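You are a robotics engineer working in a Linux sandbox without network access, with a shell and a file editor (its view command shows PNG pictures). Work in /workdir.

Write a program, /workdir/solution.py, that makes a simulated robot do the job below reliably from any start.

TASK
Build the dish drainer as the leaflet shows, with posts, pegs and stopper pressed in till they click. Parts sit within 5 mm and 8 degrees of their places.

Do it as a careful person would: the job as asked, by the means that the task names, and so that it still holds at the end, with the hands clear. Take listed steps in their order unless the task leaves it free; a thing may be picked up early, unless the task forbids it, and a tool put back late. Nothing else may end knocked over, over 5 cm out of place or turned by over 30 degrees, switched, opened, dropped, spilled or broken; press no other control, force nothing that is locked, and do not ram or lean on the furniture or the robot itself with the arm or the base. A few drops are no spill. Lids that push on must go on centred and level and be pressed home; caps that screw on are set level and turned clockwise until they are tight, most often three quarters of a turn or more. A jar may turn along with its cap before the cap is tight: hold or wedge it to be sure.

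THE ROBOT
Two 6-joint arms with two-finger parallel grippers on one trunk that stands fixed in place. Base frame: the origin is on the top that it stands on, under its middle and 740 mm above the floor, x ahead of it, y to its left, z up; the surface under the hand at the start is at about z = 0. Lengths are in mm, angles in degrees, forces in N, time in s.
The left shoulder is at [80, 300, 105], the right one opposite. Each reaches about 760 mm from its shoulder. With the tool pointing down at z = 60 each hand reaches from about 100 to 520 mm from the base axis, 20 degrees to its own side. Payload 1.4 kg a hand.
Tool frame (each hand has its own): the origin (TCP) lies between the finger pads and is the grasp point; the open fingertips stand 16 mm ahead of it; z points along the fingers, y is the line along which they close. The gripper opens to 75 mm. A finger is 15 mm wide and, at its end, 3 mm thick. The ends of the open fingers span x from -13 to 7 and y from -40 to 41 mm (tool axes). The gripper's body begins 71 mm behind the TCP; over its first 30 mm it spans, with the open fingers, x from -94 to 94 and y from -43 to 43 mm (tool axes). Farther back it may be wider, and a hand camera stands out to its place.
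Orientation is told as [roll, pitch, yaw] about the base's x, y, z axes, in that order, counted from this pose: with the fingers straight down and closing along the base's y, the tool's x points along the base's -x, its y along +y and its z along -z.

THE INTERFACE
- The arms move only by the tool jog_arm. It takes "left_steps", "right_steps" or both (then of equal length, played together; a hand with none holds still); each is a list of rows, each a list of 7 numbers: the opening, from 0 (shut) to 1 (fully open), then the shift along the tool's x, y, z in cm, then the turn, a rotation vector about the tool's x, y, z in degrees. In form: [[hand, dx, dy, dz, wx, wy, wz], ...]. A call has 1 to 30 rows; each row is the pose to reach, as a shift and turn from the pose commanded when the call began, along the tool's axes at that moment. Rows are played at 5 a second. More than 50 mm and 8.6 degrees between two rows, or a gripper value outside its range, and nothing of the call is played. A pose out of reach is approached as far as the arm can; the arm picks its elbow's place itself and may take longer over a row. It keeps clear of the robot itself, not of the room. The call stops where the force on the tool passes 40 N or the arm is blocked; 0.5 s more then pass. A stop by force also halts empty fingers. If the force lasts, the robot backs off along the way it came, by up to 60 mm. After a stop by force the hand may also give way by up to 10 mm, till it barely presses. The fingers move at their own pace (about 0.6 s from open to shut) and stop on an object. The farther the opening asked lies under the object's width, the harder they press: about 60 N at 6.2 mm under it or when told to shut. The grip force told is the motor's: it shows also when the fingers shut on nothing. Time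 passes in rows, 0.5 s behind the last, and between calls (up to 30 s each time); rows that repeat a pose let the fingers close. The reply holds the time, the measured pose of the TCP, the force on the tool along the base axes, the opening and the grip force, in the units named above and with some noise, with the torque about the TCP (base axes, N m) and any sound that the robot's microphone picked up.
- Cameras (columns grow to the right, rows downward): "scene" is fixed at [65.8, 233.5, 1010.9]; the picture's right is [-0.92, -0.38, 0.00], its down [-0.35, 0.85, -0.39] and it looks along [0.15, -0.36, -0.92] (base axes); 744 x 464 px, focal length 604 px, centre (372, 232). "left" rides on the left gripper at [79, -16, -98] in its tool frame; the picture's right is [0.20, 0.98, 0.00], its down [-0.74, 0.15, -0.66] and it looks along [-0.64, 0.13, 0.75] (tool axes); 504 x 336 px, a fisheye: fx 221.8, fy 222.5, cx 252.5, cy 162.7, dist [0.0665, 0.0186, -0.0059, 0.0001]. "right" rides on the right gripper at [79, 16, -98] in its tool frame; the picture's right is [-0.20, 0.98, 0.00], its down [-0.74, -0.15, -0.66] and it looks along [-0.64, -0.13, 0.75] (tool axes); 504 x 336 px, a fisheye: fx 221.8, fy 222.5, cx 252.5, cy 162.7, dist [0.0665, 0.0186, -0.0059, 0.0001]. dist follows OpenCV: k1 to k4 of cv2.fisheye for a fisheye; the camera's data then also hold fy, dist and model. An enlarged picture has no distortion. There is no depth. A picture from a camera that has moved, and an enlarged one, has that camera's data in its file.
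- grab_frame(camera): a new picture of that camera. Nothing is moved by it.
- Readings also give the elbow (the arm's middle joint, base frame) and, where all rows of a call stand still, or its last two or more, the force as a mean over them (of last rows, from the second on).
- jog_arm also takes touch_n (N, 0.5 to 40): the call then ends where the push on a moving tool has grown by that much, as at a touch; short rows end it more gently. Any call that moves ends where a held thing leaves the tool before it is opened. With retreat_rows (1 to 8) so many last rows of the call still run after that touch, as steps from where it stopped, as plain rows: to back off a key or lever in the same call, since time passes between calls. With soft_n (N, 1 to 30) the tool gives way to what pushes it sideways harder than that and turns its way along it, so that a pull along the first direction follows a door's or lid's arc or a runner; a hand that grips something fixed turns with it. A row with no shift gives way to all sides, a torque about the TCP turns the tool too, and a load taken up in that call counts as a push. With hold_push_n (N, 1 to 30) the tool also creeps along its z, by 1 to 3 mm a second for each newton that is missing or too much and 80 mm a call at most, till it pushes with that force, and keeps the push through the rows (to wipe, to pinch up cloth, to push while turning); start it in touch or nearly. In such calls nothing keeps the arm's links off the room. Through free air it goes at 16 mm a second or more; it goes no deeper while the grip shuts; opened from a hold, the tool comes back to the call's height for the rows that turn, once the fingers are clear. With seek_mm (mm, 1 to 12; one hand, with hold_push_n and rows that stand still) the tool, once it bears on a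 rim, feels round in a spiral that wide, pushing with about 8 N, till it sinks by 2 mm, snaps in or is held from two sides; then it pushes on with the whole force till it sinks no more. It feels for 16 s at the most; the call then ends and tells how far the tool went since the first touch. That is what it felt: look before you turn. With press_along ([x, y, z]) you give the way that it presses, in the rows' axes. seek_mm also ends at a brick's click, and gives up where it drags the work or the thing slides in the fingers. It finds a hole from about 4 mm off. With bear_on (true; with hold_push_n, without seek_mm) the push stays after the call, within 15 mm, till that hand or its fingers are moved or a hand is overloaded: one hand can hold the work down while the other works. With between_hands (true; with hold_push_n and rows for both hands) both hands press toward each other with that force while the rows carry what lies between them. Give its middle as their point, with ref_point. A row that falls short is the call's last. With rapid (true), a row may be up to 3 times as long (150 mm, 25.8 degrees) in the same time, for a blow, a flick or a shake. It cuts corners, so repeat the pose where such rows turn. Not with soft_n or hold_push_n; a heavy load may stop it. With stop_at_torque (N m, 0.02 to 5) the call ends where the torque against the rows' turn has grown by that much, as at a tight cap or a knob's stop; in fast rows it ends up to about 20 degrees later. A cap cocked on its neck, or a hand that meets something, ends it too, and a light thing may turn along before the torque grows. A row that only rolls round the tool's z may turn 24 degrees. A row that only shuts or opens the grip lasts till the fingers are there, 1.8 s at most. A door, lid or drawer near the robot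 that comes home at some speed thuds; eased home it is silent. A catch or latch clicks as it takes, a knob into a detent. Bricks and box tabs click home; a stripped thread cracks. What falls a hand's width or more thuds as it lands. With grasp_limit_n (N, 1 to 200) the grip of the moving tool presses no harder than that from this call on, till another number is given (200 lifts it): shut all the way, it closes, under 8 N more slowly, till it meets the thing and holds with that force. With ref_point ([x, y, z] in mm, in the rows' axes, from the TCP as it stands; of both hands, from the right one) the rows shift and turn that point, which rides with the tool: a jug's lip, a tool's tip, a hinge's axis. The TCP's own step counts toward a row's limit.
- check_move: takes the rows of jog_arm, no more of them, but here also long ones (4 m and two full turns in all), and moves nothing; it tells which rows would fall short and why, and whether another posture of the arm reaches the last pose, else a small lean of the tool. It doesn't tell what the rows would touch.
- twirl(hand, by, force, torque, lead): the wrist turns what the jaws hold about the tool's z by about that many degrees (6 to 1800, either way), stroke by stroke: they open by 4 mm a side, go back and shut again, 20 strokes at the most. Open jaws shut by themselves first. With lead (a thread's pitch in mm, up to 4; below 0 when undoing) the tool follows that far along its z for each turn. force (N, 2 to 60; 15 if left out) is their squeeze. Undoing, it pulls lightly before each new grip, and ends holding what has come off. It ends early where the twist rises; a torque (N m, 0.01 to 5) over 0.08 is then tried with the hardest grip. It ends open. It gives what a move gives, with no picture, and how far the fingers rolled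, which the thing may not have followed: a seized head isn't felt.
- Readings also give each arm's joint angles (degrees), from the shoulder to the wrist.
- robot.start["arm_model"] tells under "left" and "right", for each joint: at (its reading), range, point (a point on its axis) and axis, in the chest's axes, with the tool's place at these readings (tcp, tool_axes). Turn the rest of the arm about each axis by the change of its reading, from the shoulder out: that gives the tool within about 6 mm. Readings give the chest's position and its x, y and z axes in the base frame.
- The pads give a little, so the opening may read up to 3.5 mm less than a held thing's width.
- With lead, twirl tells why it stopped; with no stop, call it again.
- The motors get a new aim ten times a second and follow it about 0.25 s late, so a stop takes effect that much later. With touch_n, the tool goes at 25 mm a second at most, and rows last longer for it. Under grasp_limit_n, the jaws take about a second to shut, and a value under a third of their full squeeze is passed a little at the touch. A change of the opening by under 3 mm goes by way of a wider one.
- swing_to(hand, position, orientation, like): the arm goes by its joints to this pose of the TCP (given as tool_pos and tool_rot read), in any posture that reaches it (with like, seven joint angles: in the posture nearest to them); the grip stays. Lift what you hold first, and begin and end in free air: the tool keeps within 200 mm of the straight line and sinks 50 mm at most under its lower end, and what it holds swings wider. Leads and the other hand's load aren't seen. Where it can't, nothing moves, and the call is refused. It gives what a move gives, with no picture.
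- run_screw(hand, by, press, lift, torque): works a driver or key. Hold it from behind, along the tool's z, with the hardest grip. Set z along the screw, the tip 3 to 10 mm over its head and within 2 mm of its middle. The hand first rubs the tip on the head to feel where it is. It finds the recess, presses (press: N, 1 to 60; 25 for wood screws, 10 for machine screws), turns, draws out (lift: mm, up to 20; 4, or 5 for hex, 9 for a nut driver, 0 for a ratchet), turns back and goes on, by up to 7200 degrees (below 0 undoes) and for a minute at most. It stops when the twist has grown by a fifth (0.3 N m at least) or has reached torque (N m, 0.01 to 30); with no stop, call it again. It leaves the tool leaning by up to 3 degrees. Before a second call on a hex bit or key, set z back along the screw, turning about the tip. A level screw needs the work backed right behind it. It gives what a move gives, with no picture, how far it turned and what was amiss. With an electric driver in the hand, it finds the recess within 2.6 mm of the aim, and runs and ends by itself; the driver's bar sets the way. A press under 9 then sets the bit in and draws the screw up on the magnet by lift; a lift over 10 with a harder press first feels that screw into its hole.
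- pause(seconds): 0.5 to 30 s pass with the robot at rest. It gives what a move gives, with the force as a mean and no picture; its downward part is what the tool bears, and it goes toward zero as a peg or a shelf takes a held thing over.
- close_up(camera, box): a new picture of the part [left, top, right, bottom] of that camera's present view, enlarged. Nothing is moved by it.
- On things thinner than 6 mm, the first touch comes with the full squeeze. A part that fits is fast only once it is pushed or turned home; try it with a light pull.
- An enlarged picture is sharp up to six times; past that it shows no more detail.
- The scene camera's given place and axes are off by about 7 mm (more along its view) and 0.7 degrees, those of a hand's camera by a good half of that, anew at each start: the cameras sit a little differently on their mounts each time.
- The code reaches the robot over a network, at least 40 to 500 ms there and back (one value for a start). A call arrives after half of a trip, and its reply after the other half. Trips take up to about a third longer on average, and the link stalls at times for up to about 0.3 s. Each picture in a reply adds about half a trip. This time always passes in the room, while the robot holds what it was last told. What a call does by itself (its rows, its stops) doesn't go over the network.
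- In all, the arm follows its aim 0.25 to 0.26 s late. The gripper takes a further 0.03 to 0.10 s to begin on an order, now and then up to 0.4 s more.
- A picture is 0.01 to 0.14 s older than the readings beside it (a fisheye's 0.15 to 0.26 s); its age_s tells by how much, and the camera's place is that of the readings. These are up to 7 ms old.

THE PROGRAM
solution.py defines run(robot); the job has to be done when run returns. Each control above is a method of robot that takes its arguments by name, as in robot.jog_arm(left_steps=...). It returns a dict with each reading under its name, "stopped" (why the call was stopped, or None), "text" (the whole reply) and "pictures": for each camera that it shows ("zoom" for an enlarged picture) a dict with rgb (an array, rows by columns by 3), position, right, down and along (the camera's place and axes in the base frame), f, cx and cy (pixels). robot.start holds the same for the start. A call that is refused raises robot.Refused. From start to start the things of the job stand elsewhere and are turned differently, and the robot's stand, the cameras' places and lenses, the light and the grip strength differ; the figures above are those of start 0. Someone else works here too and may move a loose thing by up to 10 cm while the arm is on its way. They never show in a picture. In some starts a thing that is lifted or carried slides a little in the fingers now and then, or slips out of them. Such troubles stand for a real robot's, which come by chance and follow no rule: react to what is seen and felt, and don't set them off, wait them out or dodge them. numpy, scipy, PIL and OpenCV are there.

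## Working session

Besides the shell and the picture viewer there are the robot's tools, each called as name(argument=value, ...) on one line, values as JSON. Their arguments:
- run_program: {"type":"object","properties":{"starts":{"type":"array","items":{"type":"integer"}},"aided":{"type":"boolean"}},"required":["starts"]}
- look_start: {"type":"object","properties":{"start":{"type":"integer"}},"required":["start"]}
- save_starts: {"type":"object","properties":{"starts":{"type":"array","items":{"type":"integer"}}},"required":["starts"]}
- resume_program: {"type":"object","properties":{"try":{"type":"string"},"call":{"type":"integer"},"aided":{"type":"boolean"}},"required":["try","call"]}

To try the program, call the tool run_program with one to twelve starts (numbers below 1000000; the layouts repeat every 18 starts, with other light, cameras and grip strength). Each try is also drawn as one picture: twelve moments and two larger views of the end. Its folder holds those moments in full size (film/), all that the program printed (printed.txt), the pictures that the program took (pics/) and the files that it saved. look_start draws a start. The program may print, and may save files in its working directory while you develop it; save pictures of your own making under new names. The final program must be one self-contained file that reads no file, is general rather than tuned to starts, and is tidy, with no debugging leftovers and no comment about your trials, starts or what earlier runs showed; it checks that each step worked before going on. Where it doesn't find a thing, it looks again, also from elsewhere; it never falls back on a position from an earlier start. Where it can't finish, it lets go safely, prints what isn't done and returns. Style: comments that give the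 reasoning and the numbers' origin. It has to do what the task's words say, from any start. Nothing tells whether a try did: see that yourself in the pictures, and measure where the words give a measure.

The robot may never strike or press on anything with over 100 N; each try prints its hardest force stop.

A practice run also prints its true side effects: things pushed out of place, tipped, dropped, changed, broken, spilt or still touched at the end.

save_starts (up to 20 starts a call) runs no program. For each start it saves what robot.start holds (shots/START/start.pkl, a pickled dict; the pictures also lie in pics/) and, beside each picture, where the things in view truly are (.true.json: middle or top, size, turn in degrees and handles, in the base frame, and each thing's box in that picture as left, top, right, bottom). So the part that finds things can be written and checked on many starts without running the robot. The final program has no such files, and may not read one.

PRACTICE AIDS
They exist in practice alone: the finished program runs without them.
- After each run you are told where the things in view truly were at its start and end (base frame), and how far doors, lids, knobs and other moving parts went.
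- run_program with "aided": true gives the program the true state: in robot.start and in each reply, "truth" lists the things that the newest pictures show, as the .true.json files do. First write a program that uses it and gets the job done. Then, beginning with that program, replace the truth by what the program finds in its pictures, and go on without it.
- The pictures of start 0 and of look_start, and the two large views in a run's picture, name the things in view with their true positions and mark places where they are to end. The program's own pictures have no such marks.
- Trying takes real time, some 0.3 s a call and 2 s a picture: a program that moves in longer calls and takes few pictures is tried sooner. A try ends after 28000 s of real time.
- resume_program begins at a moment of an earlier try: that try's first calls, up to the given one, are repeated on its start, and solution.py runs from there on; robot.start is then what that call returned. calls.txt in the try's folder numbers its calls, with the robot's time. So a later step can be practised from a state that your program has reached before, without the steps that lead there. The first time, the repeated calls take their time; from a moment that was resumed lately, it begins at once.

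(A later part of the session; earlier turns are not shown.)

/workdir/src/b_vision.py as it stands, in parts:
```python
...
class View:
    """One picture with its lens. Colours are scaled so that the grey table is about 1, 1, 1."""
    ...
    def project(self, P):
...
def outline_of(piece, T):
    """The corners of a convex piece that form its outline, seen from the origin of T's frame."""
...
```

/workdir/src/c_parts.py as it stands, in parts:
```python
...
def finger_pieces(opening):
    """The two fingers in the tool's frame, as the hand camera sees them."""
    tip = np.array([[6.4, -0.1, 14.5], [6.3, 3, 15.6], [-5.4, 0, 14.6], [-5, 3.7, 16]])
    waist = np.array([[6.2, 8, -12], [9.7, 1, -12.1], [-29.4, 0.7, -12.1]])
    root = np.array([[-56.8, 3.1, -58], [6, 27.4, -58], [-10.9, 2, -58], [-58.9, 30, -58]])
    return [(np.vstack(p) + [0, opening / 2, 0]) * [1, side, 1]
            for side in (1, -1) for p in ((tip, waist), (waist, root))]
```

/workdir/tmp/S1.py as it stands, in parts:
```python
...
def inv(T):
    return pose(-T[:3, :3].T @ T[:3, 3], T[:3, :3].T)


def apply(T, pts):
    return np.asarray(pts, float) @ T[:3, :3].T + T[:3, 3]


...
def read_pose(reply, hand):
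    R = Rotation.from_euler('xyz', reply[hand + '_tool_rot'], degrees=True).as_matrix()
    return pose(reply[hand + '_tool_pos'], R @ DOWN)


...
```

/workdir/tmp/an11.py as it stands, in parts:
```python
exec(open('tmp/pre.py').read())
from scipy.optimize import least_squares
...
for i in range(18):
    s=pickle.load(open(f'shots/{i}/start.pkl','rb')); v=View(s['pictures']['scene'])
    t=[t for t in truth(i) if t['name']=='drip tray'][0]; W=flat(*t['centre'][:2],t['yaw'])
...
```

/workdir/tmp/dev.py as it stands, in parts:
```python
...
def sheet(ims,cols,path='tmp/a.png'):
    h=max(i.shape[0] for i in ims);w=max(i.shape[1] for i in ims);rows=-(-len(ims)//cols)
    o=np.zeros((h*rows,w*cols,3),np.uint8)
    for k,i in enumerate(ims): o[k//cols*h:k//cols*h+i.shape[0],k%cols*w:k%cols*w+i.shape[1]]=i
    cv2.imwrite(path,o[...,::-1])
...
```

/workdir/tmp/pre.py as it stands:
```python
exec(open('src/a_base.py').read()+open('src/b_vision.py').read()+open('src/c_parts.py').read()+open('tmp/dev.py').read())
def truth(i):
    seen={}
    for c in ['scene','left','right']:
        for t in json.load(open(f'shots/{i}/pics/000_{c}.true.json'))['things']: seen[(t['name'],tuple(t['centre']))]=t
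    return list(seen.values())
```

View /workdir/start0/pics/000_scene.png

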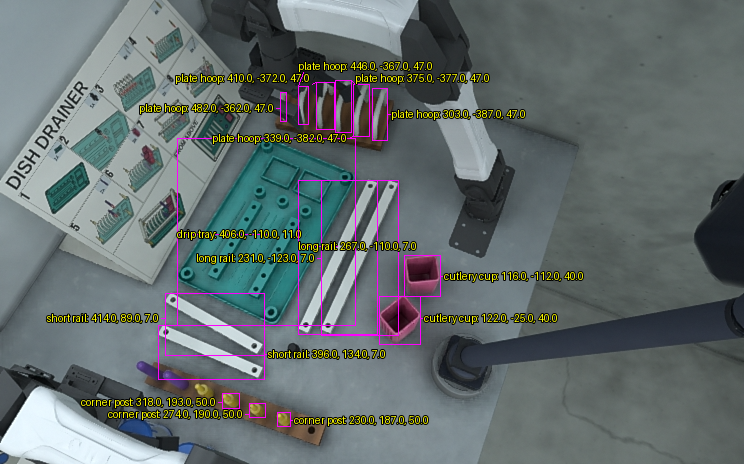

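```bash
cd /workdir; cat tmp/an5.py; python3 -c "
import pickle,json
s=pickle.load(open('shots/0/start.pkl','rb'))
print(s.keys()); print(json.dumps(s['arm_model'])); print(s['text'][:1500])
for c in ['scene','left','right']:
  for t in json.load(open(f'shots/0/pics/000_{c}.true.json'))['things']: print(c,t)
"
```

```text
__name__='x'
exec(open('tmp/an3.py').read())
from scipy.optimize import least_squares
res=pickle.load(open('tmp/res5c.pkl','rb'))
P=dict(zb=21,zs=21,zk=21,zp=16.9,zr=16.5,u0=-118,du=27,hv=40,rh=4.5,s0=-130,s1=29,sw=9,ub=51,vb=48,rb=10.4,rc=5.95,uc=104,vc=34,pu=24.8,pv=28.8,pw=2.55,ro=-0.2,rv=-0.1,kv=83,r0=-5,cr=11.5)
B=Body(tray(P)); D=[]
for h,rd,p,T,b,s,_ in res:
    v=View(p); f=refine(v,B,T,T,spread(10,5),blocked=b)
    q=np.radians(np.array(rd[h+'_joint angles'])[JOINTS])
    D.append(dict(h=h,q=q,Tr=read_pose(rd,h),C=inv(f.T),given=v.given,info=f.info,T=f.T,cmd=rd['cmd']))
pickle.dump(D,open('tmp/D5.pkl','wb'))
ch={h:Chain(log[0][1],h) for h in('left','right')}
for h in('right','left'):
    d=[x for x in D if x['h']==h]
    Ms=[inv(x['Tr'])@x['given'] for x in d]; M=Ms[0]
    print(h,'mount scatter',np.std([twist(M,m) for m in Ms],0)*[1,1,1,57,57,57], M[:3,3])
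    def feats(x,mode):
        T,J,Pp,A=ch[h].fk(x['q'],True)
        Ad=adjoint(inv(x['Tr']))
        cols=[np.eye(6)[k] for k in range(6)]  # tool-frame constant
        cols+=[Ad@np.eye(6)[k] for k in range(6)]  # world-frame constant
        jw=[Ad@np.r_[np.cross(Pp[i],A[i]),A[i]] for i in range(6)]
        if mode>=1: cols+=jw
        if mode>=2:
            com=T[:3,3]-120*T[:3,2]
            cols+=[jw[i]*(np.cross(com-Pp[i],[0,0,-1])@A[i])/100 for i in range(1,6)]
        if mode in(3,5):
            qc=ch[h].ik(x['cmd'],x['q']); cols+=[jw[i]*np.tanh((qc-x['q'])[i]/0.002) for i in range(6)]
        if mode in(4,5):
            cols+=[jw[i]*f(x['q'][i]) for i in range(6) for f in(np.sin,np.cos)]
        return np.array(cols).T
    W=flat(412,-67,-92)
    Y=np.array([twist(x['Tr'],W@x['C']@inv(inv(x['Tr'])@x['given'])) for x in d]); sc=np.array([1,1,1,200,200,200])
    for mode in range(6):
        F=np.array([feats(x,mode) for x in d]); 
        def sol(idx):
            A=(F[idx]*sc[None,:,None]).reshape(-1,F.shape[2]); y=(Y[idx]*sc).ravel()
            pr=np.r_[[1/10]*3,[1/0.05]*3,[1/10]*3,[1/0.05]*3,[1/0.03]*(F.shape[2]-12)]*0.5
            return np.linalg.solve(A.T@A+np.diag(pr**2),A.T@y)
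        n=len(d); p=sol(np.arange(n)); R=Y-F@p
        loo=np.array([Y[i]-F[i]@sol(np.delete(np.arange(n),i)) for i in range(n)])
        k=[1,1,1,57.3,57.3,57.3]
        print(mode,'rms',R.std(0)*k,'loo',np.sqrt((loo**2).mean(0))*k)
        print('     tool',p[:6]*k,'world',p[6:12]*k,'\n     rest',np.degrees(p[12:]))
dict_keys(['stopped', 'text', 't', 'left_tool_pos', 'left_tool_rot', 'left_ft_force', 'left_wrist_torque', 'left_grip_width', 'left_grasp_force', 'left_joint angles', 'left_elbow', 'right_tool_pos', 'right_tool_rot', 'right_ft_force', 'right_wrist_torque', 'right_grip_width', 'right_grasp_force', 'right_joint angles', 'right_elbow', 'chest position', 'chest axes', 'pictures', 'arm_model'])
{"left": {"at": [0.24, 24.85, 0.0, 72.16, 82.57, 89.66, 0.71], "range": [[-148.0, 173.0], [-88.0, 118.0], [0.0, 0.0], [2.0, 175.0], [-88.0, 88.0], [2.0, 178.0], [-118.0, 118.0]], "point": [[60.0, 300.0, -40.9], [80.0, 299.9, 0.0], [80.0, 299.9, 0.0], [190.9, 299.4, 239.6], [441.4, 298.3, 269.3], [481.4, 298.2, 195.6], [442.2, 298.2, 160.0]], "axis": [[0.0, 0.0, -1.0], [0.0043, 1.0, 0.0], [0.0, 0.0, 0.0], [0.0043, 1.0, 0.0], [0.0043, 1.0, 0.0], [1.0, -0.0043, 0.0073], [-0.0073, 0.006, 1.0]], "slides": [false, false, false, false, false, false, false], "tcp": [399.2, 297.0, 28.7], "tool_axes": [[-0.9999, -0.0081, -0.0072], [-0.008, 1.0, -0.006], [0.0073, -0.006, -1.0]]}, "right": {"at": [0.29, 24.88, 0.0, 72.04, 82.72, 89.54, 0.74], "range": [[-148.0, 173.0], [-88.0, 118.0], [0.0, 0.0], [2.0, 175.0], [-88.0, 88.0], [2.0, 178.0], [-118.0, 118.0]], "point": [[60.0, -300.0, -40.9], [80.0, -299.9, 0.0], [80.0, -299.9, 0.0], [191.1, -299.3, 239.5], [441.5, -298.0, 269.5], [481.5, -297.9, 195.8], [442.2, -297.8, 160.2]], "axis": [[0.0, 0.0, 1.0], [-0.0051, 1.0, 0.0], [0.0, 0.0, 0.0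], [-0.0051, 1.0, 0.0], [-0.0051, 1.0, 0.0], [-1.0, -0.0051, -0.0061], [0.0061, 0.008, -1.0]], "slides": [false, false, false, false, false, false, false], "tcp": [399.0, -296.4, 29.0], "tool_axes": [[-1.0, 0.0078, -0.006], [0.0078, 0.9999, 0.008], [0.0061, 0.008, -1.0]]}}
t: 0.0
left_tool_pos: [399.2, 297.1, 133.9]
left_tool_rot: [-0.3, -0.4, 0.5]
left_ft_force: [-0.6, -0.3, -1.0]
left_wrist_torque: [0.01, -0.01, 0.01]
left_grip_width: 75.1
left_grasp_force: 0.0
left_joint angles: [0.2, 24.8, 0.0, 72.2, 82.6, 89.7, 0.7]
left_elbow: [190.2, 299.0, 348.0]
right_tool_pos: [399.0, -296.4, 133.9]
right_tool_rot: [0.5, -0.3, -0.4]
right_ft_force: [-1.1, 0.0, -0.9]
right_wrist_torque: [0.01, -0.02, 0.0]
right_grip_width: 74.8
right_grasp_force: 0.1
right_joint angles: [0.3, 24.9, 0.0, 72.0, 82.7, 89.5, 0.7]
right_elbow: [191.0, -300.4, 345.7]
chest position: [0.1, -0.1, 105.1]
chest axes: [[1.0, 0.0, 0.0], [0.0, 1.0, 0.0], [0.0, 0.0, 1.0]]
scene {'name': 'drip tray', 'centre': [406.0, -110.0, 11.0], 'size': [320.0, 200.0, 21.0], 'yaw': -93.0, 'tilt': 0, 'foot_top_z': [0.0, 21.0], 'box': [177, 138, 355, 325]}
scene {'name': 'plate hoop', 'centre': [303.0, -387.0, 47.0], 'size': [10.0, 92.0, 84.0], 'yaw': 8.0, 'tilt': 0, 'foot_top_z': [5.0, 89.0], 'box': [372, 88, 387, 140]}
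scene {'name': 'plate hoop', 'centre': [339.0, -382.0, 47.0], 'size': [10.0, 92.0, 84.0], 'yaw': 8.0, 'tilt': 0, 'foot_top_z': [5.0, 89.0], 'box': [353, 84, 369, 136]}
scene {'name': 'plate hoop', 'centre': [375.0, -377.0, 47.0], 'size': [10.0, 92.0, 84.0], 'yaw': 8.0, 'tilt': 0, 'foot_top_z': [5.0, 89.0], 'box': [335, 80, 351, 132]}
scene {'name': 'plate hoop', 'centre': [410.0, -372.0, 47.0], 'size': [10.0, 92.0, 84.0], 'yaw': 8.0, 'tilt': 0, 'foot_top_z': [5.0, 89.0], 'box': [316, 82, 334, 129]}
scene {'name': 'plate hoop', 'centre': [446.0, -367.0, 47.0], 'size': [10.0, 92.0, 84.0], 'yaw': 8.0, 'tilt': 0, 'foot_top_z': [5.0, 89.0], 'box': [298, 86, 308, 124]}
scene {'name': 'plate hoop', 'centre': [482.0, -362.0, 47.0], 'size': [10.0, 92.0, 84.0], 'yaw': 8.0, 'tilt': 0, 'foot_top_z': [5.0, 89.0], 'box': [280, 92, 286, 121]}
scene {'name': 'cutlery cup', 'centre': [122.0, -25.0, 40.0], 'size': [46.0, 54.0, 80.0], 'yaw': -28.0, 'tilt': 0, 'foot_top_z': [0.0, 80.0], 'box': [379, 296, 420, 344]}
scene {'name': 'cutlery cup', 'centre': [116.0, -112.0, 40.0], 'size': [46.0, 54.0, 80.0], 'yaw': -62.0, 'tilt': 0, 'foot_top_z': [0.0, 80.0], 'box': [404, 255, 440, 296]}
scene {'name': 'long rail', 'centre': [231.0, -123.0, 7.0], 'size': [308.0, 18.0, 14.0], 'yaw': -90.0, 'tilt': 0, 'foot_top_z': [0.0, 14.0], 'box': [321, 180, 398, 335]}
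scene {'name': 'short rail', 'centre': [414.0, 89.0, 7.0], 'size': [188.0, 18.0, 14.0], 'yaw': -6.0, 'tilt': 0, 'foot_top_z': [0.0, 14.0], 'box': [165, 293, 264, 355]}
scene {'name': 'long rail', 'centre': [267.0, -110.0, 7.0], 'size': [308.0, 18.0, 14.0], 'yaw': -90.0, 'tilt': 0, 'foot_top_z': [0.0, 14.0], 'box': [298, 180, 377, 334]}
scene {'name': 'short rail', 'centre': [396.0, 134.0, 7.0], 'size': [188.0, 18.0, 14.0], 'yaw': 0.0, 'tilt': 0, 'foot_top_z': [0.0, 14.0], 'box': [158, 325, 264, 379]}
scene {'name': 'corner post', 'centre': [230.0, 187.0, 50.0], 'size': [16.0, 16.0, 85.0], 'yaw': 94.0, 'tilt': 0, 'foot_top_z': [7.0, 92.0], 'box': [277, 412, 290, 426]}
scene {'name': 'corner post', 'centre': [274.0, 190.0, 50.0], 'size': [16.0, 16.0, 85.0], 'yaw': 94.0, 'tilt': 0, 'foot_top_z': [7.0, 92.0], 'box': [249, 403, 265, 417]}
scene {'name': 'corner post', 'centre': [318.0, 193.0, 50.0], 'size': [16.0, 16.0, 85.0], 'yaw': 94.0, 'tilt': 0, 'foot_top_z': [7.0, 92.0], 'box': [222, 393, 239, 408]}
left {'name': 'drip tray', 'centre': [406.0, -110.0, 11.0], 'size': [320.0, 200.0, 21.0], 'yaw': -93.0, 'tilt': 0, 'foot_top_z': [0.0, 21.0], 'box': [-25, -69, 110, 137]}
left {'name': 'plate hoop', 'centre': [303.0, -387.0, 47.0], 'size': [10.0, 92.0, 84.0], 'yaw': 8.0, 'tilt': 0, 'foot_top_z': [5.0, 89.0]}
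left {'name': 'plate hoop', 'centre': [339.0, -382.0, 47.0], 'size': [10.0, 92.0, 84.0], 'yaw': 8.0, 'tilt': 0, 'foot_top_z': [5.0, 89.0]}
left {'name': 'plate hoop', 'centre': [375.0, -377.0, 47.0], 'size': [10.0, 92.0, 84.0], 'yaw': 8.0, 'tilt': 0, 'foot_top_z': [5.0, 89.0]}
left {'name': 'plate hoop', 'centre': [410.0, -372.0, 47.0], 'size': [10.0, 92.0, 84.0], 'yaw': 8.0, 'tilt': 0, 'foot_top_z': [5.0, 89.0]}
left {'name': 'plate hoop', 'centre': [446.0, -367.0, 47.0], 'size': [10.0, 92.0, 84.0], 'yaw': 8.0, 'tilt': 0, 'foot_top_z': [5.0, 89.0]}
left {'name': 'plate hoop', 'centre': [482.0, -362.0, 47.0], 'size': [10.0, 92.0, 84.0], 'yaw': 8.0, 'tilt': 0, 'foot_top_z': [5.0, 89.0]}
left {'name': 'cutlery cup', 'centre': [122.0, -25.0, 40.0], 'size': [46.0, 54.0, 80.0], 'yaw': -28.0, 'tilt': 0, 'foot_top_z': [0.0, 80.0]}
left {'name': 'cutlery cup', 'centre': [116.0, -112.0, 40.0], 'size': [46.0, 54.0, 80.0], 'yaw': -62.0, 'tilt': 0, 'foot_top_z': [0.0, 80.0]}
left {'name': 'long rail', 'centre': [231.0, -123.0, 7.0], 'size': [308.0, 18.0, 14.0], 'yaw': -90.0, 'tilt': 0, 'foot_top_z': [0.0, 14.0]}
left {'name': 'short rail', 'centre': [414.0, 89.0, 7.0], 'size': [188.0, 18.0, 14.0], 'yaw': -6.0, 'tilt': 0, 'foot_top_z': [0.0, 14.0], 'box': [30, -45, 123, 135]}
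left {'name': 'long rail', 'centre': [267.0, -110.0, 7.0], 'size': [308.0, 18.0, 14.0], 'yaw': -90.0, 'tilt': 0, 'foot_top_z': [0.0, 14.0]}
left {'name': 'short rail', 'centre': [396.0, 134.0, 7.0], 'size': [188.0, 18.0, 14.0], 'yaw': 0.0, 'tilt': 0, 'foot_top_z': [0.0, 14.0], 'box': [55, -62, 155, 131]}
left {'name': 'corner post', 'centre': [230.0, 187.0, 50.0], 'size': [16.0, 16.0, 85.0], 'yaw': 94.0, 'tilt': 0, 'foot_top_z': [7.0, 92.0]}
left {'name': 'corner post', 'centre': [274.0, 190.0, 50.0], 'size': [16.0, 16.0, 85.0], 'yaw': 94.0, 'tilt': 0, 'foot_top_z': [7.0, 92.0], 'box': [102, -110, 180, -56]}
left {'name': 'corner post', 'centre': [318.0, 193.0, 50.0], 'size': [16.0, 16.0, 85.0], 'yaw': 94.0, 'tilt': 0, 'foot_top_z': [7.0, 92.0], 'box': [98, -51, 171, -5]}
right {'name': 'drip tray', 'centre': [406.0, -110.0, 11.0], 'size': [320.0, 200.0, 21.0], 'yaw': -93.0, 'tilt': 0, 'foot_top_z': [0.0, 21.0], 'box': [259, -81, 530, 155]}
right {'name': 'plate hoop', 'centre': [303.0, -387.0, 47.0], 'size': [10.0, 92.0, 84.0], 'yaw': 8.0, 'tilt': 0, 'foot_top_z': [5.0, 89.0], 'box': [58, -18, 171, 56]}
right {'name': 'plate hoop', 'centre': [339.0, -382.0, 47.0], 'size': [10.0, 92.0, 84.0], 'yaw': 8.0, 'tilt': 0, 'foot_top_z': [5.0, 89.0], 'box': [85, 23, 187, 91]}
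right {'name': 'plate hoop', 'centre': [375.0, -377.0, 47.0], 'size': [10.0, 92.0, 84.0], 'yaw': 8.0, 'tilt': 0, 'foot_top_z': [5.0, 89.0], 'box': [111, 58, 203, 124]}
right {'name': 'plate hoop', 'centre': [410.0, -372.0, 47.0], 'size': [10.0, 92.0, 84.0], 'yaw': 8.0, 'tilt': 0, 'foot_top_z': [5.0, 89.0], 'box': [135, 89, 219, 154]}
right {'name': 'plate hoop', 'centre': [446.0, -367.0, 47.0], 'size': [10.0, 92.0, 84.0], 'yaw': 8.0, 'tilt': 0, 'foot_top_z': [5.0, 89.0], 'box': [156, 118, 232, 180]}
right {'name': 'plate hoop', 'centre': [482.0, -362.0, 47.0], 'size': [10.0, 92.0, 84.0], 'yaw': 8.0, 'tilt': 0, 'foot_top_z': [5.0, 89.0], 'box': [199, 142, 244, 200]}
right {'name': 'cutlery cup', 'centre': [122.0, -25.0, 40.0], 'size': [46.0, 54.0, 80.0], 'yaw': -28.0, 'tilt': 0, 'foot_top_z': [0.0, 80.0]}
right {'name': 'cutlery cup', 'centre': [116.0, -112.0, 40.0], 'size': [46.0, 54.0, 80.0], 'yaw': -62.0, 'tilt': 0, 'foot_top_z': [0.0, 80.0]}
right {'name': 'long rail', 'centre': [231.0, -123.0, 7.0], 'size': [308.0, 18.0, 14.0], 'yaw': -90.0, 'tilt': 0, 'foot_top_z': [0.0, 14.0], 'box': [221, -115, 359, -82]}
right {'name': 'short rail', 'centre': [414.0, 89.0, 7.0], 'size': [188.0, 18.0, 14.0], 'yaw': -6.0, 'tilt': 0, 'foot_top_z': [0.0, 14.0], 'box': [466, 21, 529, 127]}
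right {'name': 'long rail', 'centre': [267.0, -110.0, 7.0], 'size': [308.0, 18.0, 14.0], 'yaw': -90.0, 'tilt': 0, 'foot_top_z': [0.0, 14.0], 'box': [250, -116, 504, 7]}
right {'name': 'short rail', 'centre': [396.0, 134.0, 7.0], 'size': [188.0, 18.0, 14.0], 'yaw': 0.0, 'tilt': 0, 'foot_top_z': [0.0, 14.0], 'box': [500, 61, 528, 113]}
right {'name': 'corner post', 'centre': [230.0, 187.0, 50.0], 'size': [16.0, 16.0, 85.0], 'yaw': 94.0, 'tilt': 0, 'foot_top_z': [7.0, 92.0]}
right {'name': 'corner post', 'centre': [274.0, 190.0, 50.0], 'size': [16.0, 16.0, 85.0], 'yaw': 94.0, 'tilt': 0, 'foot_top_z': [7.0, 92.0]}
right {'name': 'corner post', 'centre': [318.0, 193.0, 50.0], 'size': [16.0, 16.0, 85.0], 'yaw': 94.0, 'tilt': 0, 'foot_top_z': [7.0, 92.0]}
```

```bash
cd /workdir; cat > tmp/s1.py <<'E'
exec(open('tmp/pre.py').read())
for k in range(2):
    ims=[]
    for i in range(9*k,9*k+9):
        s=pickle.load(open(f'shots/{i}/start.pkl','rb'))
        im=np.ascontiguousarray(s['pictures']['scene']['rgb']); cv2.putText(im,str(i),(10,30),0,1,(255,0,0),2); ims.append(im)
    sheet(ims,3,f'tmp/all{k}.png')
E
python3 tmp/s1.py
```

```text
(no output)
```

View /workdir/tmp/all0.png

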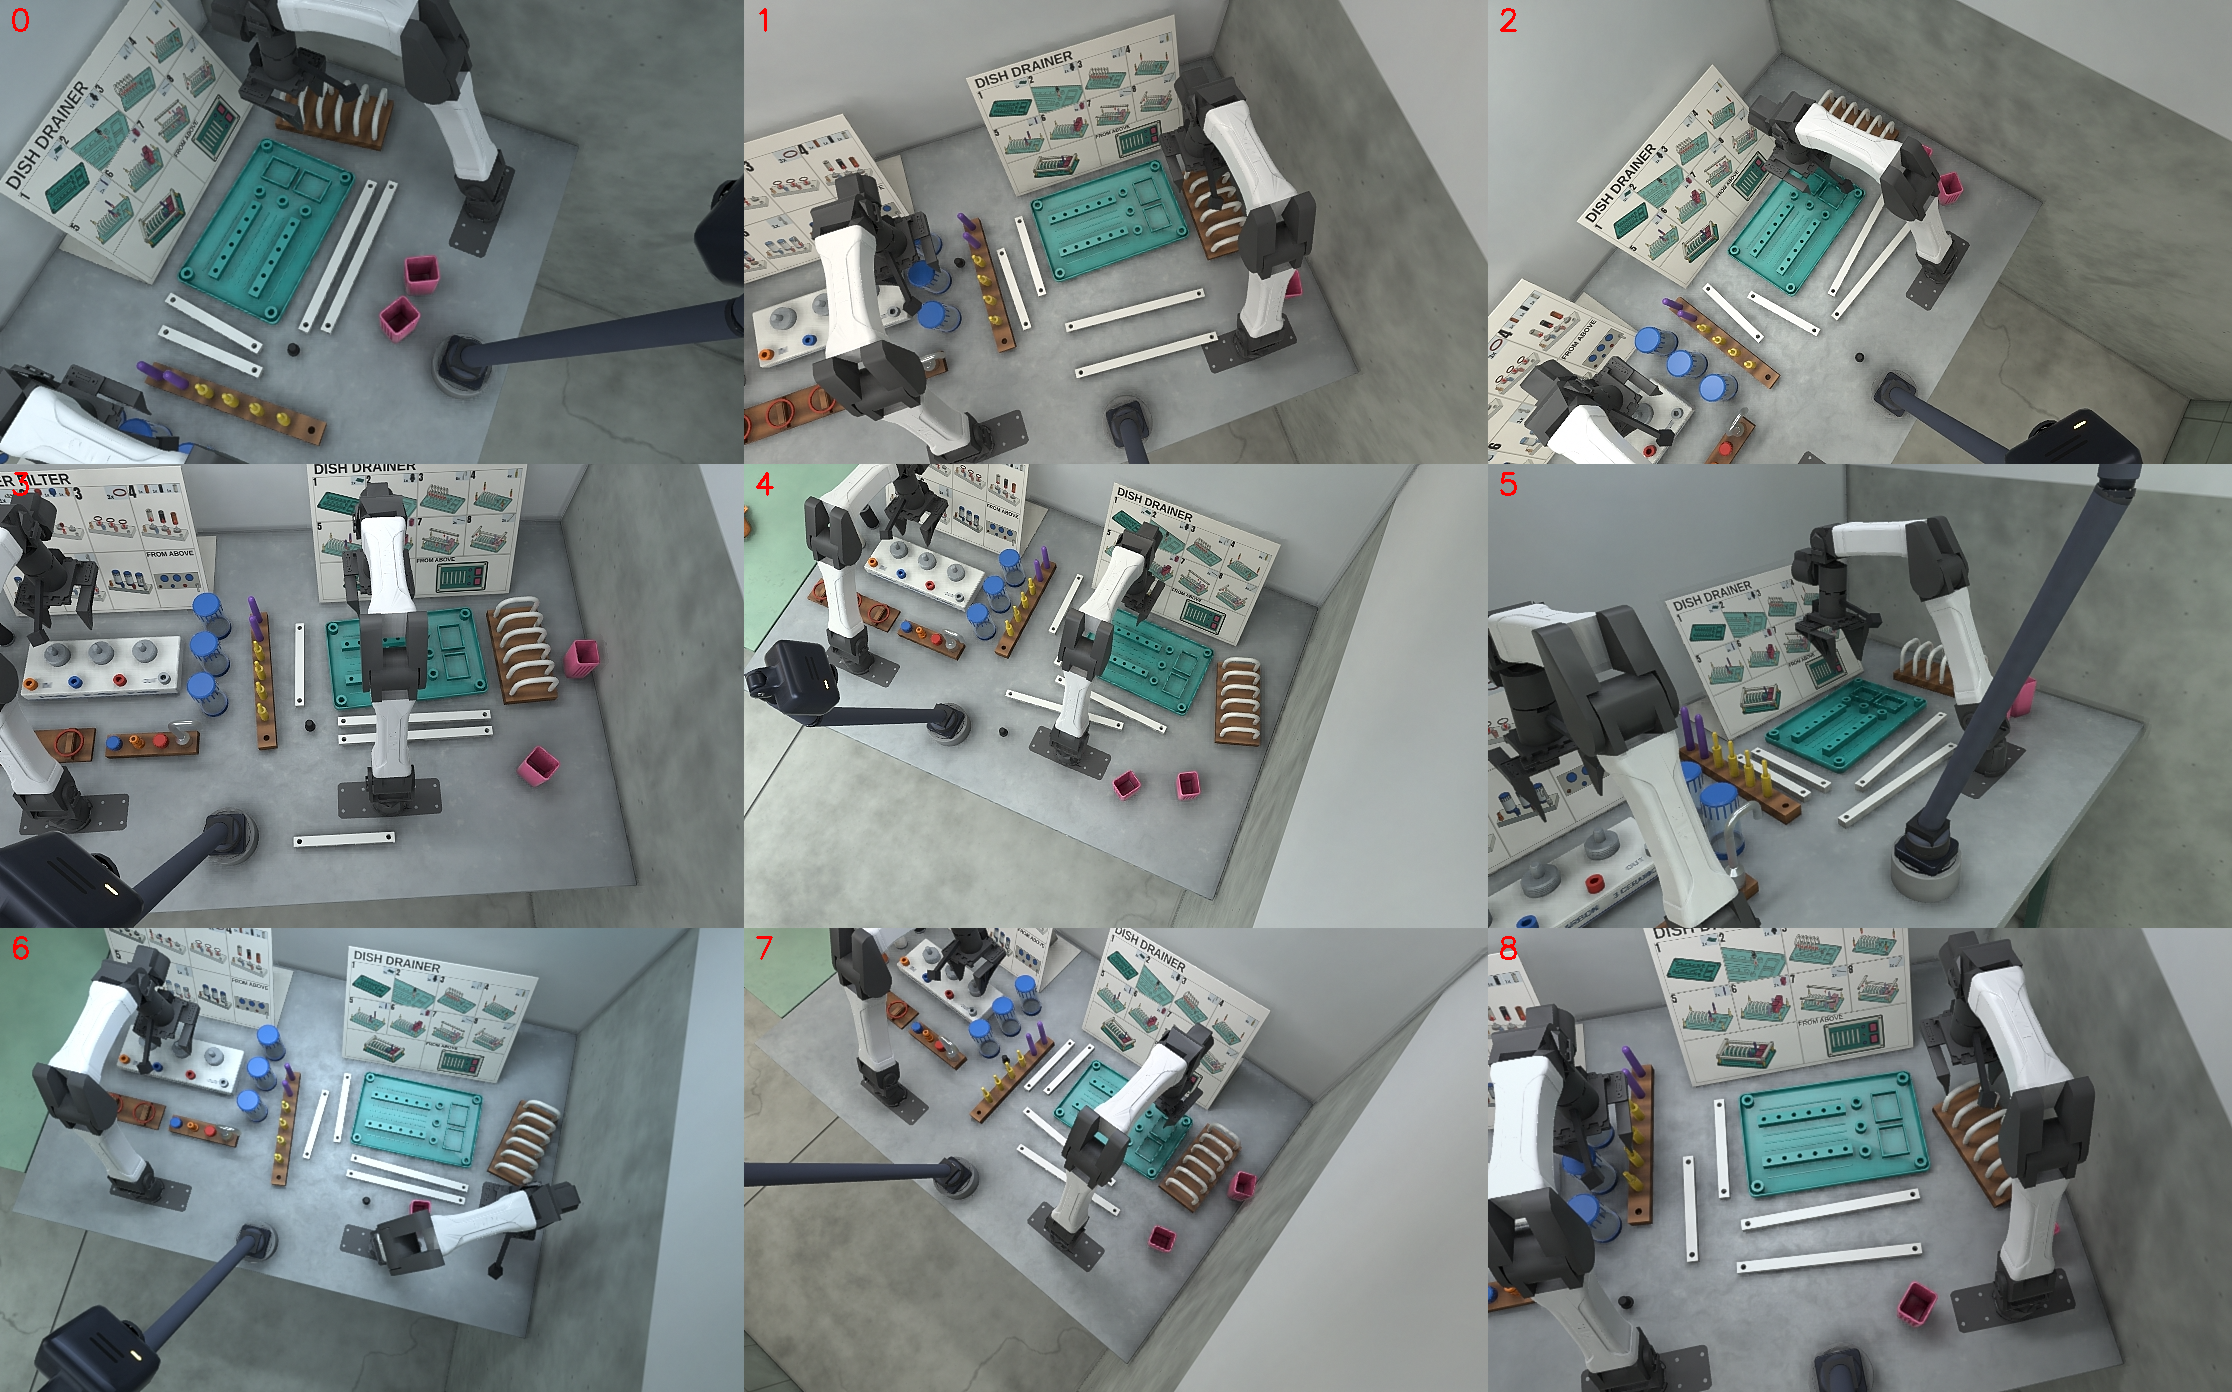

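View /workdir/tmp/all1.png

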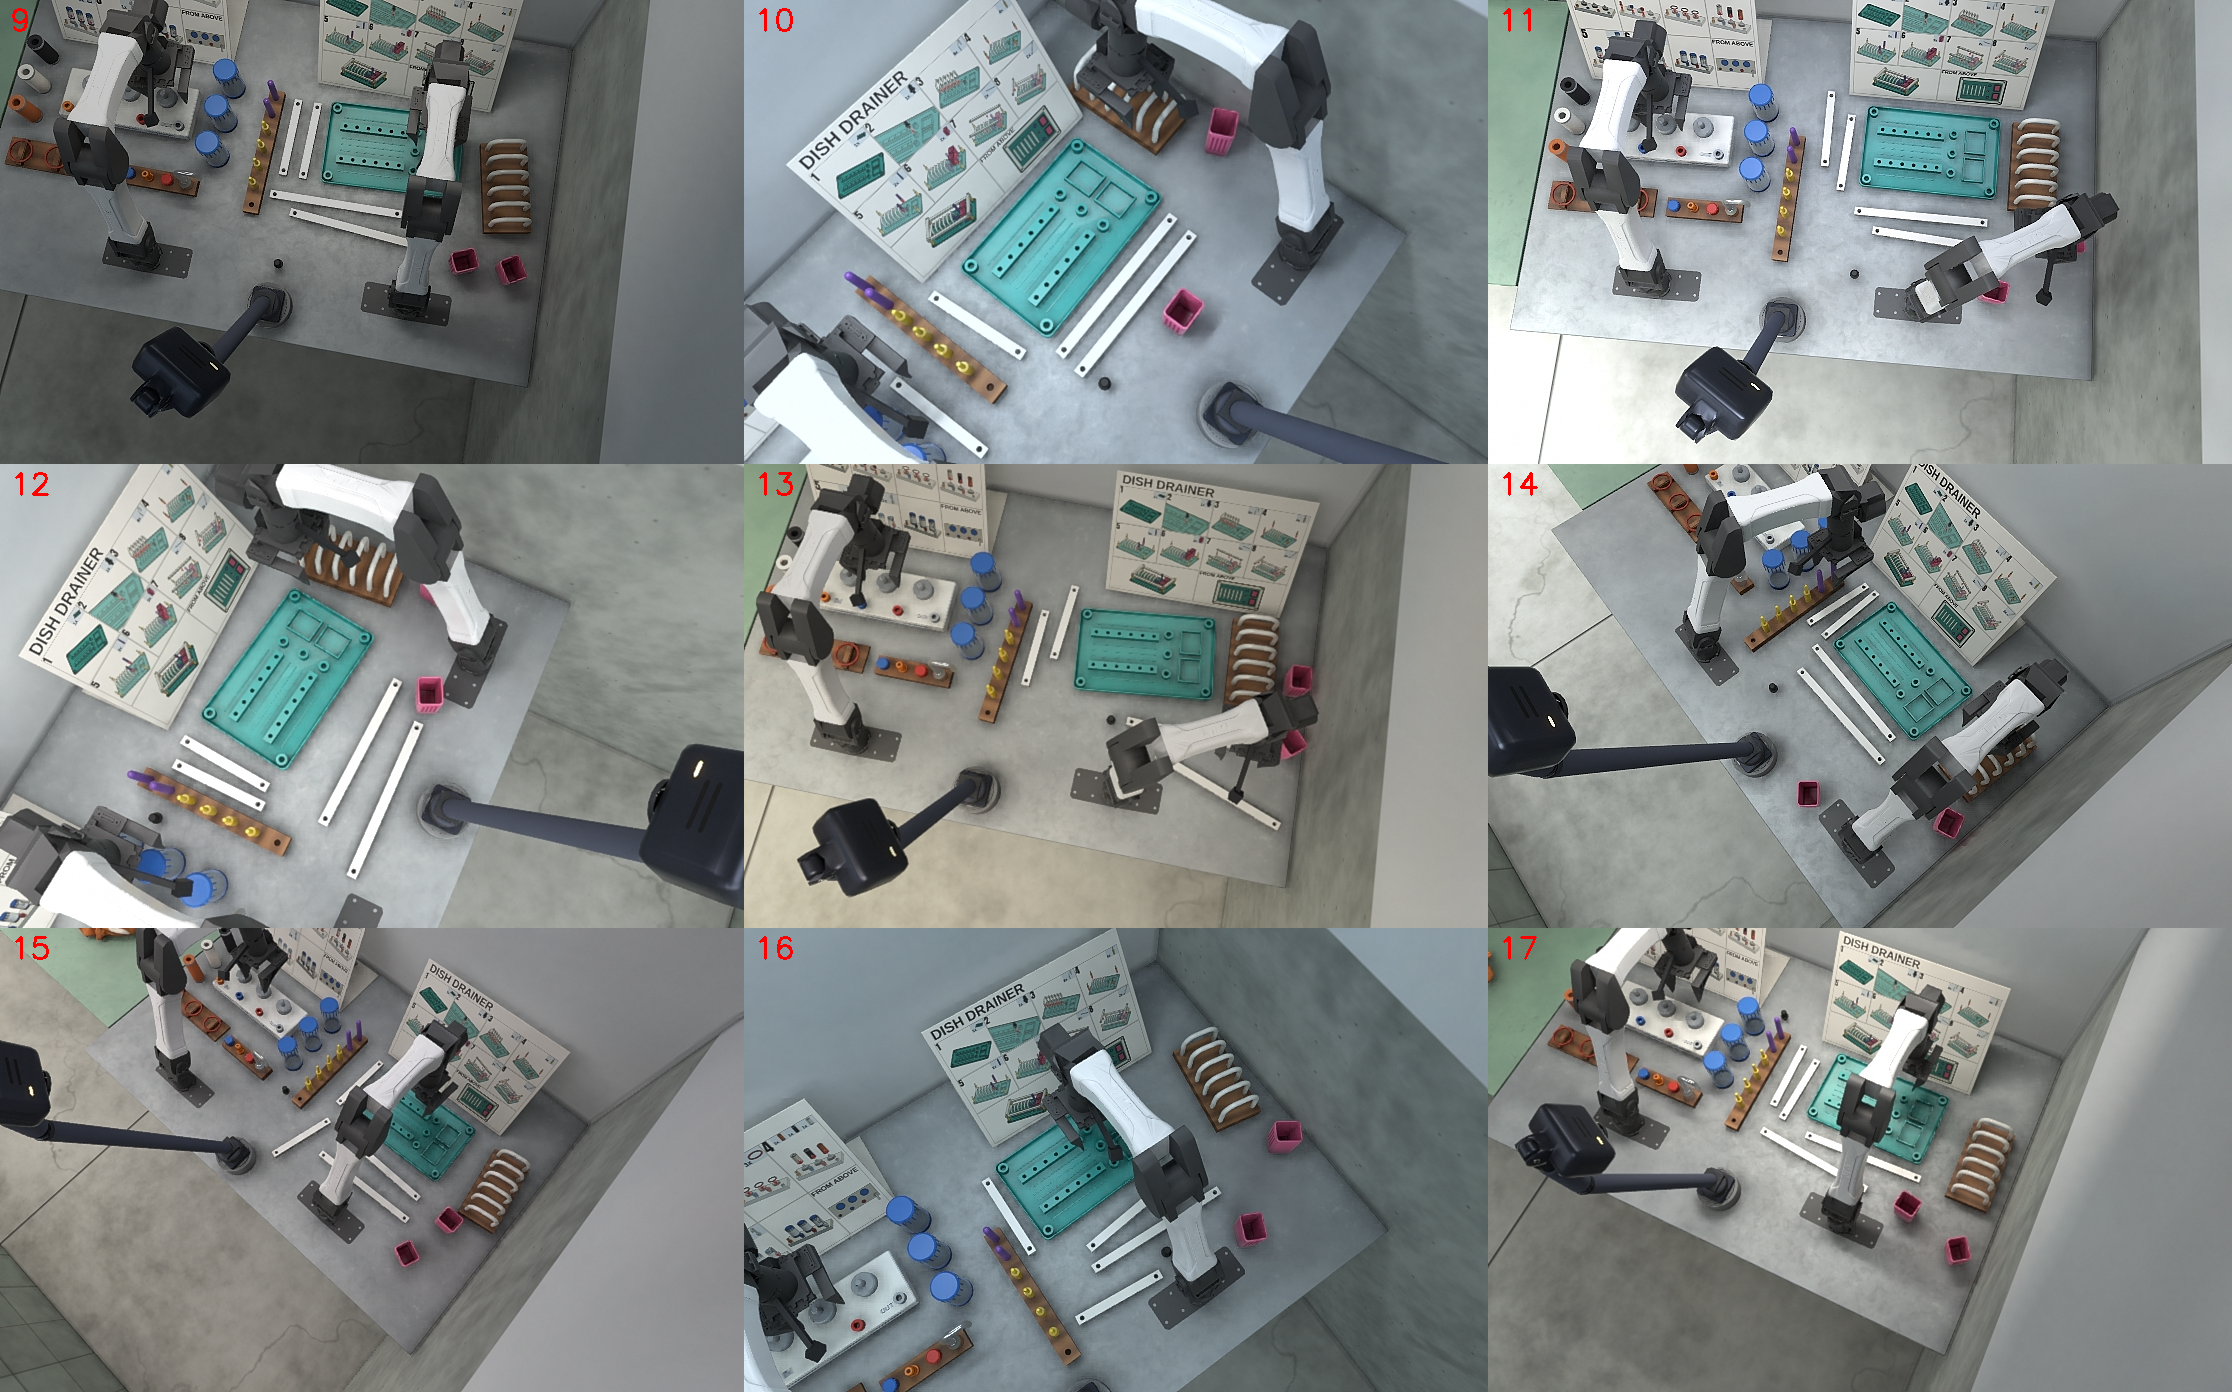

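```bash
cd /workdir; cat > tmp/s2.py <<'E'
exec(open('tmp/pre.py').read())
log=pickle.load(open('runs/007_start5/log.pkl','rb'))
ims=[]
for tag,r in log:
    if tag in('fing','part'):
        p=r['pictures']['right']; v=View(p); M=inv(read_pose(r,'right'))@v.given
        im=np.ascontiguousarray(p['rgb']).copy()
        for pc in finger_pieces(r['right_grip_width']):
            l=outline_of(pc,inv(M)); d=np.linspace(l,np.roll(l,-1,0),8,False,axis=1).reshape(-1,3)
            cv2.polylines(im,[np.round(v.project(apply(inv(M),d))).astype(np.int32)],True,(255,0,0))
        ims.append(im)
sheet([ims[i] for i in (0,1,2,3,6,8,11,14,17)],3)
for i in range(18):
    s=pickle.load(open(f'shots/{i}/start.pkl','rb'))
    print(i,[s['arm_model'][h]['point'][0] for h in('left','right')],s['chest position'],np.round(s['pictures']['scene']['position']),round(s['pictures']['scene']['f']))
E
python3 tmp/s2.py
```

```text
Traceback (most recent call last):
  File "/workdir/tmp/s2.py", line 6, in <module>
    p=r['pictures']['right']; v=View(p); M=inv(read_pose(r,'right'))@v.given
                                               ~~~~~~~~~^^^^^^^^^^^
  File "<string>", line 84, in read_pose
KeyError: 'right_tool_rot'
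```

View /workdir/tmp/a.png

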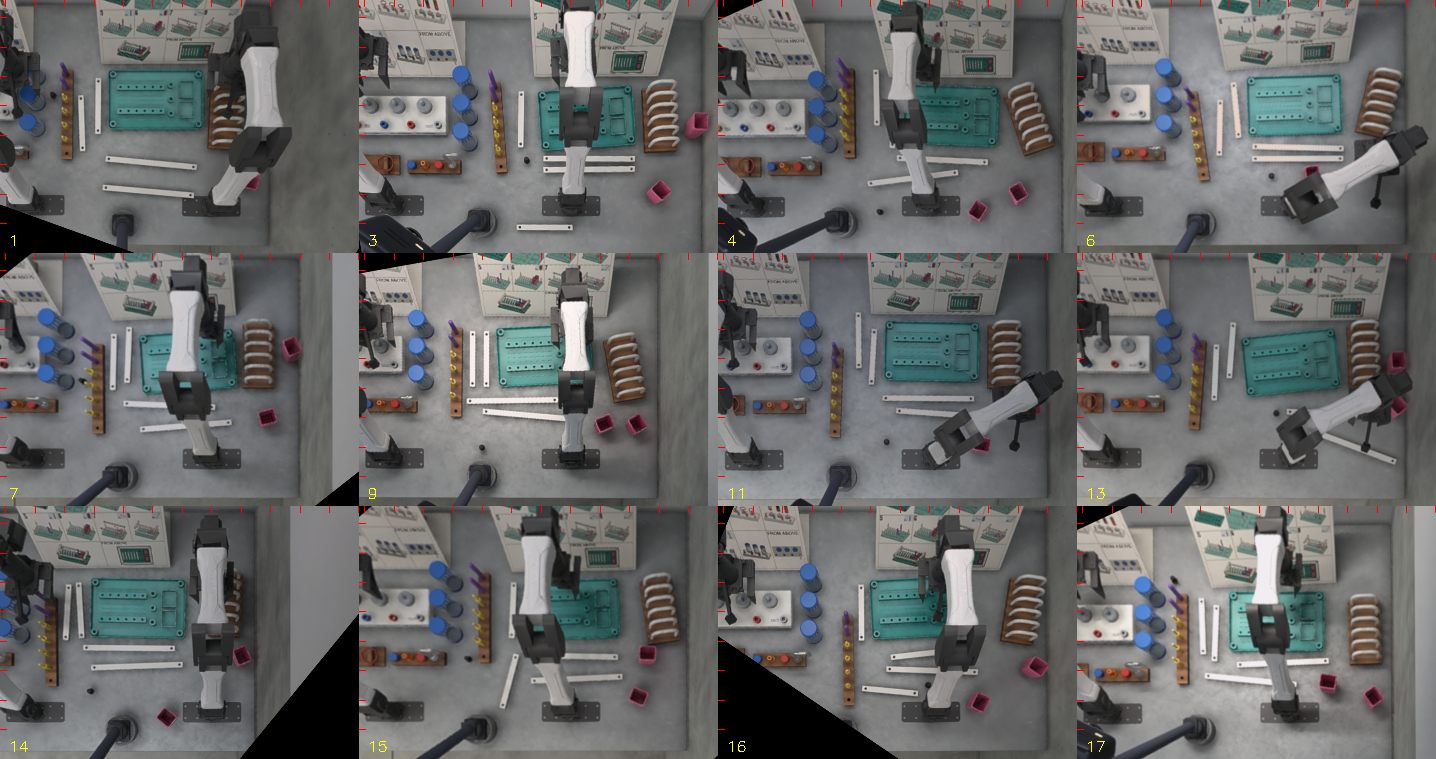

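```bash
cd /workdir; cat > tmp/s2.py <<'E'
exec(open('tmp/pre.py').read())
log=pickle.load(open('runs/007_start5/log.pkl','rb'))
ims=[]
for tag,r in log:
    if 'right_tool_rot' in r: last=r
    if tag in('fing','part'):
        if not ims: print(r.keys(), r['pictures']['right'].keys(), last.keys())
        p=r['pictures']['right']; v=View(p); M=inv(read_pose(last,'right'))@v.given
        im=np.ascontiguousarray(p['rgb']).copy()
        for pc in finger_pieces(last['right_grip_width']):
            l=outline_of(pc,inv(M)); d=np.linspace(l,np.roll(l,-1,0),8,False,axis=1).reshape(-1,3)
            cv2.polylines(im,[np.round(v.project(apply(inv(M),d))).astype(np.int32)],True,(255,0,0))
        ims.append(im)
sheet([ims[i] for i in (0,1,2,3,6,8,11,14,17)],3)
print(M)
for i in range(18):
    s=pickle.load(open(f'shots/{i}/start.pkl','rb'))
    Ms=[inv(read_pose(s,h))@View(s['pictures'][h]).given for h in('left','right')]
    print(i,[s['arm_model'][h]['point'][0] for h in('left','right')],s['chest position'],np.round(s['pictures']['scene']['position']),round(s['pictures']['scene']['f']),Ms[0][:3,3],Ms[1][:3,3],Ms[1][:3,2])
E
python3 tmp/s2.py
```

```text
dict_keys(['stopped', 'taken', 'truth', 'pictures', 'cmd', 'hand', 'op']) dict_keys(['position', 'right', 'down', 'along', 'f', 'cx', 'cy', 'fy', 'dist', 'model', 'age_s', 'rgb']) dict_keys(['stopped', 't', 'left_tool_pos', 'left_tool_rot', 'left_ft_force', 'left_mean force', 'left_wrist_torque', 'left_grip_width', 'left_grasp_force', 'left_joint angles', 'left_elbow', 'right_tool_pos', 'right_tool_rot', 'right_ft_force', 'right_mean force', 'right_wrist_torque', 'right_grip_width', 'right_grasp_force', 'right_joint angles', 'right_elbow', "right joints allow a turn about the tool's z of", 'chest position', 'chest axes', 'truth',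 'pictures', 'cmd', 'hand'])
[[ -0.2   -0.74  -0.64  79.23]
 [  0.98  -0.15  -0.13  16.15]
 [ -0.    -0.66   0.75 -98.1 ]
 [  0.     0.     0.     1.  ]]
0 [[60.0, 300.0, -40.9], [60.0, -300.0, -40.9]] [0.1, -0.1, 105.1] [  66.  234. 1011.] 604 [ 78.16 -15.82 -97.37] [ 77.9   16.31 -97.87] [-0.64 -0.13  0.75]
1 [[60.0, 300.0, -40.9], [60.0, -300.0, -40.9]] [-0.1, 0.1, 105.1] [ 113.   -8. 1055.] 478 [ 78.4  -16.2  -97.47] [ 77.76  16.67 -97.8 ] [-0.64 -0.13  0.75]
2 [[60.0, 300.0, -40.9], [60.0, -300.0, -40.9]] [0.0, -0.1, 104.9] [  74.   20. 1133.] 478 [ 78.99 -15.85 -97.46] [ 78.5   17.02 -97.7 ] [-0.64 -0.13  0.75]
3 [[60.0, 300.0, -40.9], [60.0, -300.0, -40.9]] [-0.1, -0.0, 105.1] [-146. -247. 1089.] 565 [ 78.16 -16.13 -97.58] [ 78.23  16.3  -97.81] [-0.64 -0.13  0.75]
4 [[60.0, 300.0, -40.9], [60.0, -300.0, -40.9]] [0.1, -0.2, 104.9] [-223. -537. 1422.] 595 [ 79.2  -16.3  -97.29] [ 78.75  16.87 -97.77] [-0.64 -0.13  0.75]
5 [[60.0, 300.0, -40.9], [60.0, -300.0, -40.9]] [0.0, 0.0, 104.9] [-308.  516.  627.] 564 [ 78.46 -16.49 -97.54] [ 78.31  15.65 -97.68] [-0.64 -0.13  0.76]
6 [[60.0, 300.0, -40.9], [60.0, -300.0, -40.9]] [-0.1, -0.1, 104.9] [  65. -251. 1160.] 457 [ 78.46 -16.32 -97.87] [ 78.67  15.86 -97.83] [-0.64 -0.13  0.75]
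7 [[60.0, 300.0, -40.9], [60.0, -300.0, -40.9]] [0.0, 0.0, 105.0] [  46. -458. 1052.] 425 [ 77.99 -16.49 -97.57] [ 78.45  15.69 -98.04] [-0.64 -0.13  0.75]
8 [[60.0, 300.0, -40.9], [60.0, -300.0, -40.9]] [-0.2, 0.0, 104.9] [ -47.    2. 1069.] 637 [ 79.15 -16.06 -97.72] [ 78.39  16.99 -97.87] [-0.64 -0.13  0.75]
9 [[60.0, 300.0, -40.9], [60.0, -300.0, -40.9]] [0.1, -0.2, 105.0] [ -57. -241. 1439.] 637 [ 78.73 -16.43 -97.25] [ 79.39  16.07 -97.77] [-0.64 -0.13  0.75]
10 [[60.0, 300.0, -40.9], [60.0, -300.0, -40.9]] [-0.1, 0.3, 105.0] [ 102.  148. 1001.] 611 [ 78.86 -15.89 -97.64] [ 78.37  17.36 -97.6 ] [-0.64 -0.13  0.75]
11 [[60.0, 300.0, -40.9], [60.0, -300.0, -40.9]] [-0.1, -0.0, 105.0] [ -63. -192. 1466.] 637 [ 78.63 -16.69 -97.5 ] [ 79.17  15.86 -97.92] [-0.64 -0.13  0.75]
12 [[60.0, 300.0, -40.9], [60.0, -300.0, -40.9]] [-0.1, -0.1, 104.9] [ 101.  109. 1053.] 562 [ 78.26 -16.74 -97.68] [ 78.95  15.36 -97.72] [-0.64 -0.13  0.75]
13 [[60.0, 300.0, -40.9], [60.0, -300.0, -40.9]] [-0.0, 0.1, 105.0] [ -85. -321. 1426.] 637 [ 79.08 -16.12 -97.72] [ 78.91  17.16 -97.85] [-0.64 -0.13  0.75]
14 [[60.0, 300.0, -40.9], [60.0, -300.0, -40.9]] [0.1, 0.0, 105.0] [  73. -288. 1087.] 462 [ 78.86 -16.01 -97.45] [ 78.56  16.96 -98.01] [-0.64 -0.13  0.75]
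15 [[60.0, 300.0, -40.9], [60.0, -300.0, -40.9]] [0.1, -0.2, 105.1] [   4. -506. 1103.] 405 [ 78.37 -17.09 -97.73] [ 79.22  15.36 -97.88] [-0.64 -0.13  0.75]
16 [[60.0, 300.0, -40.9], [60.0, -300.0, -40.9]] [-0.0, 0.1, 105.0] [  48. -102. 1151.] 563 [ 78.96 -16.26 -97.52] [ 78.76  16.89 -97.84] [-0.64 -0.14  0.75]
17 [[60.0, 300.0, -40.9], [60.0, -300.0, -40.9]] [-0.0, -0.2, 104.8] [-217. -503. 1417.] 588 [ 78.29 -15.86 -97.45] [ 77.63  16.7  -97.79] [-0.64 -0.13  0.75]
```

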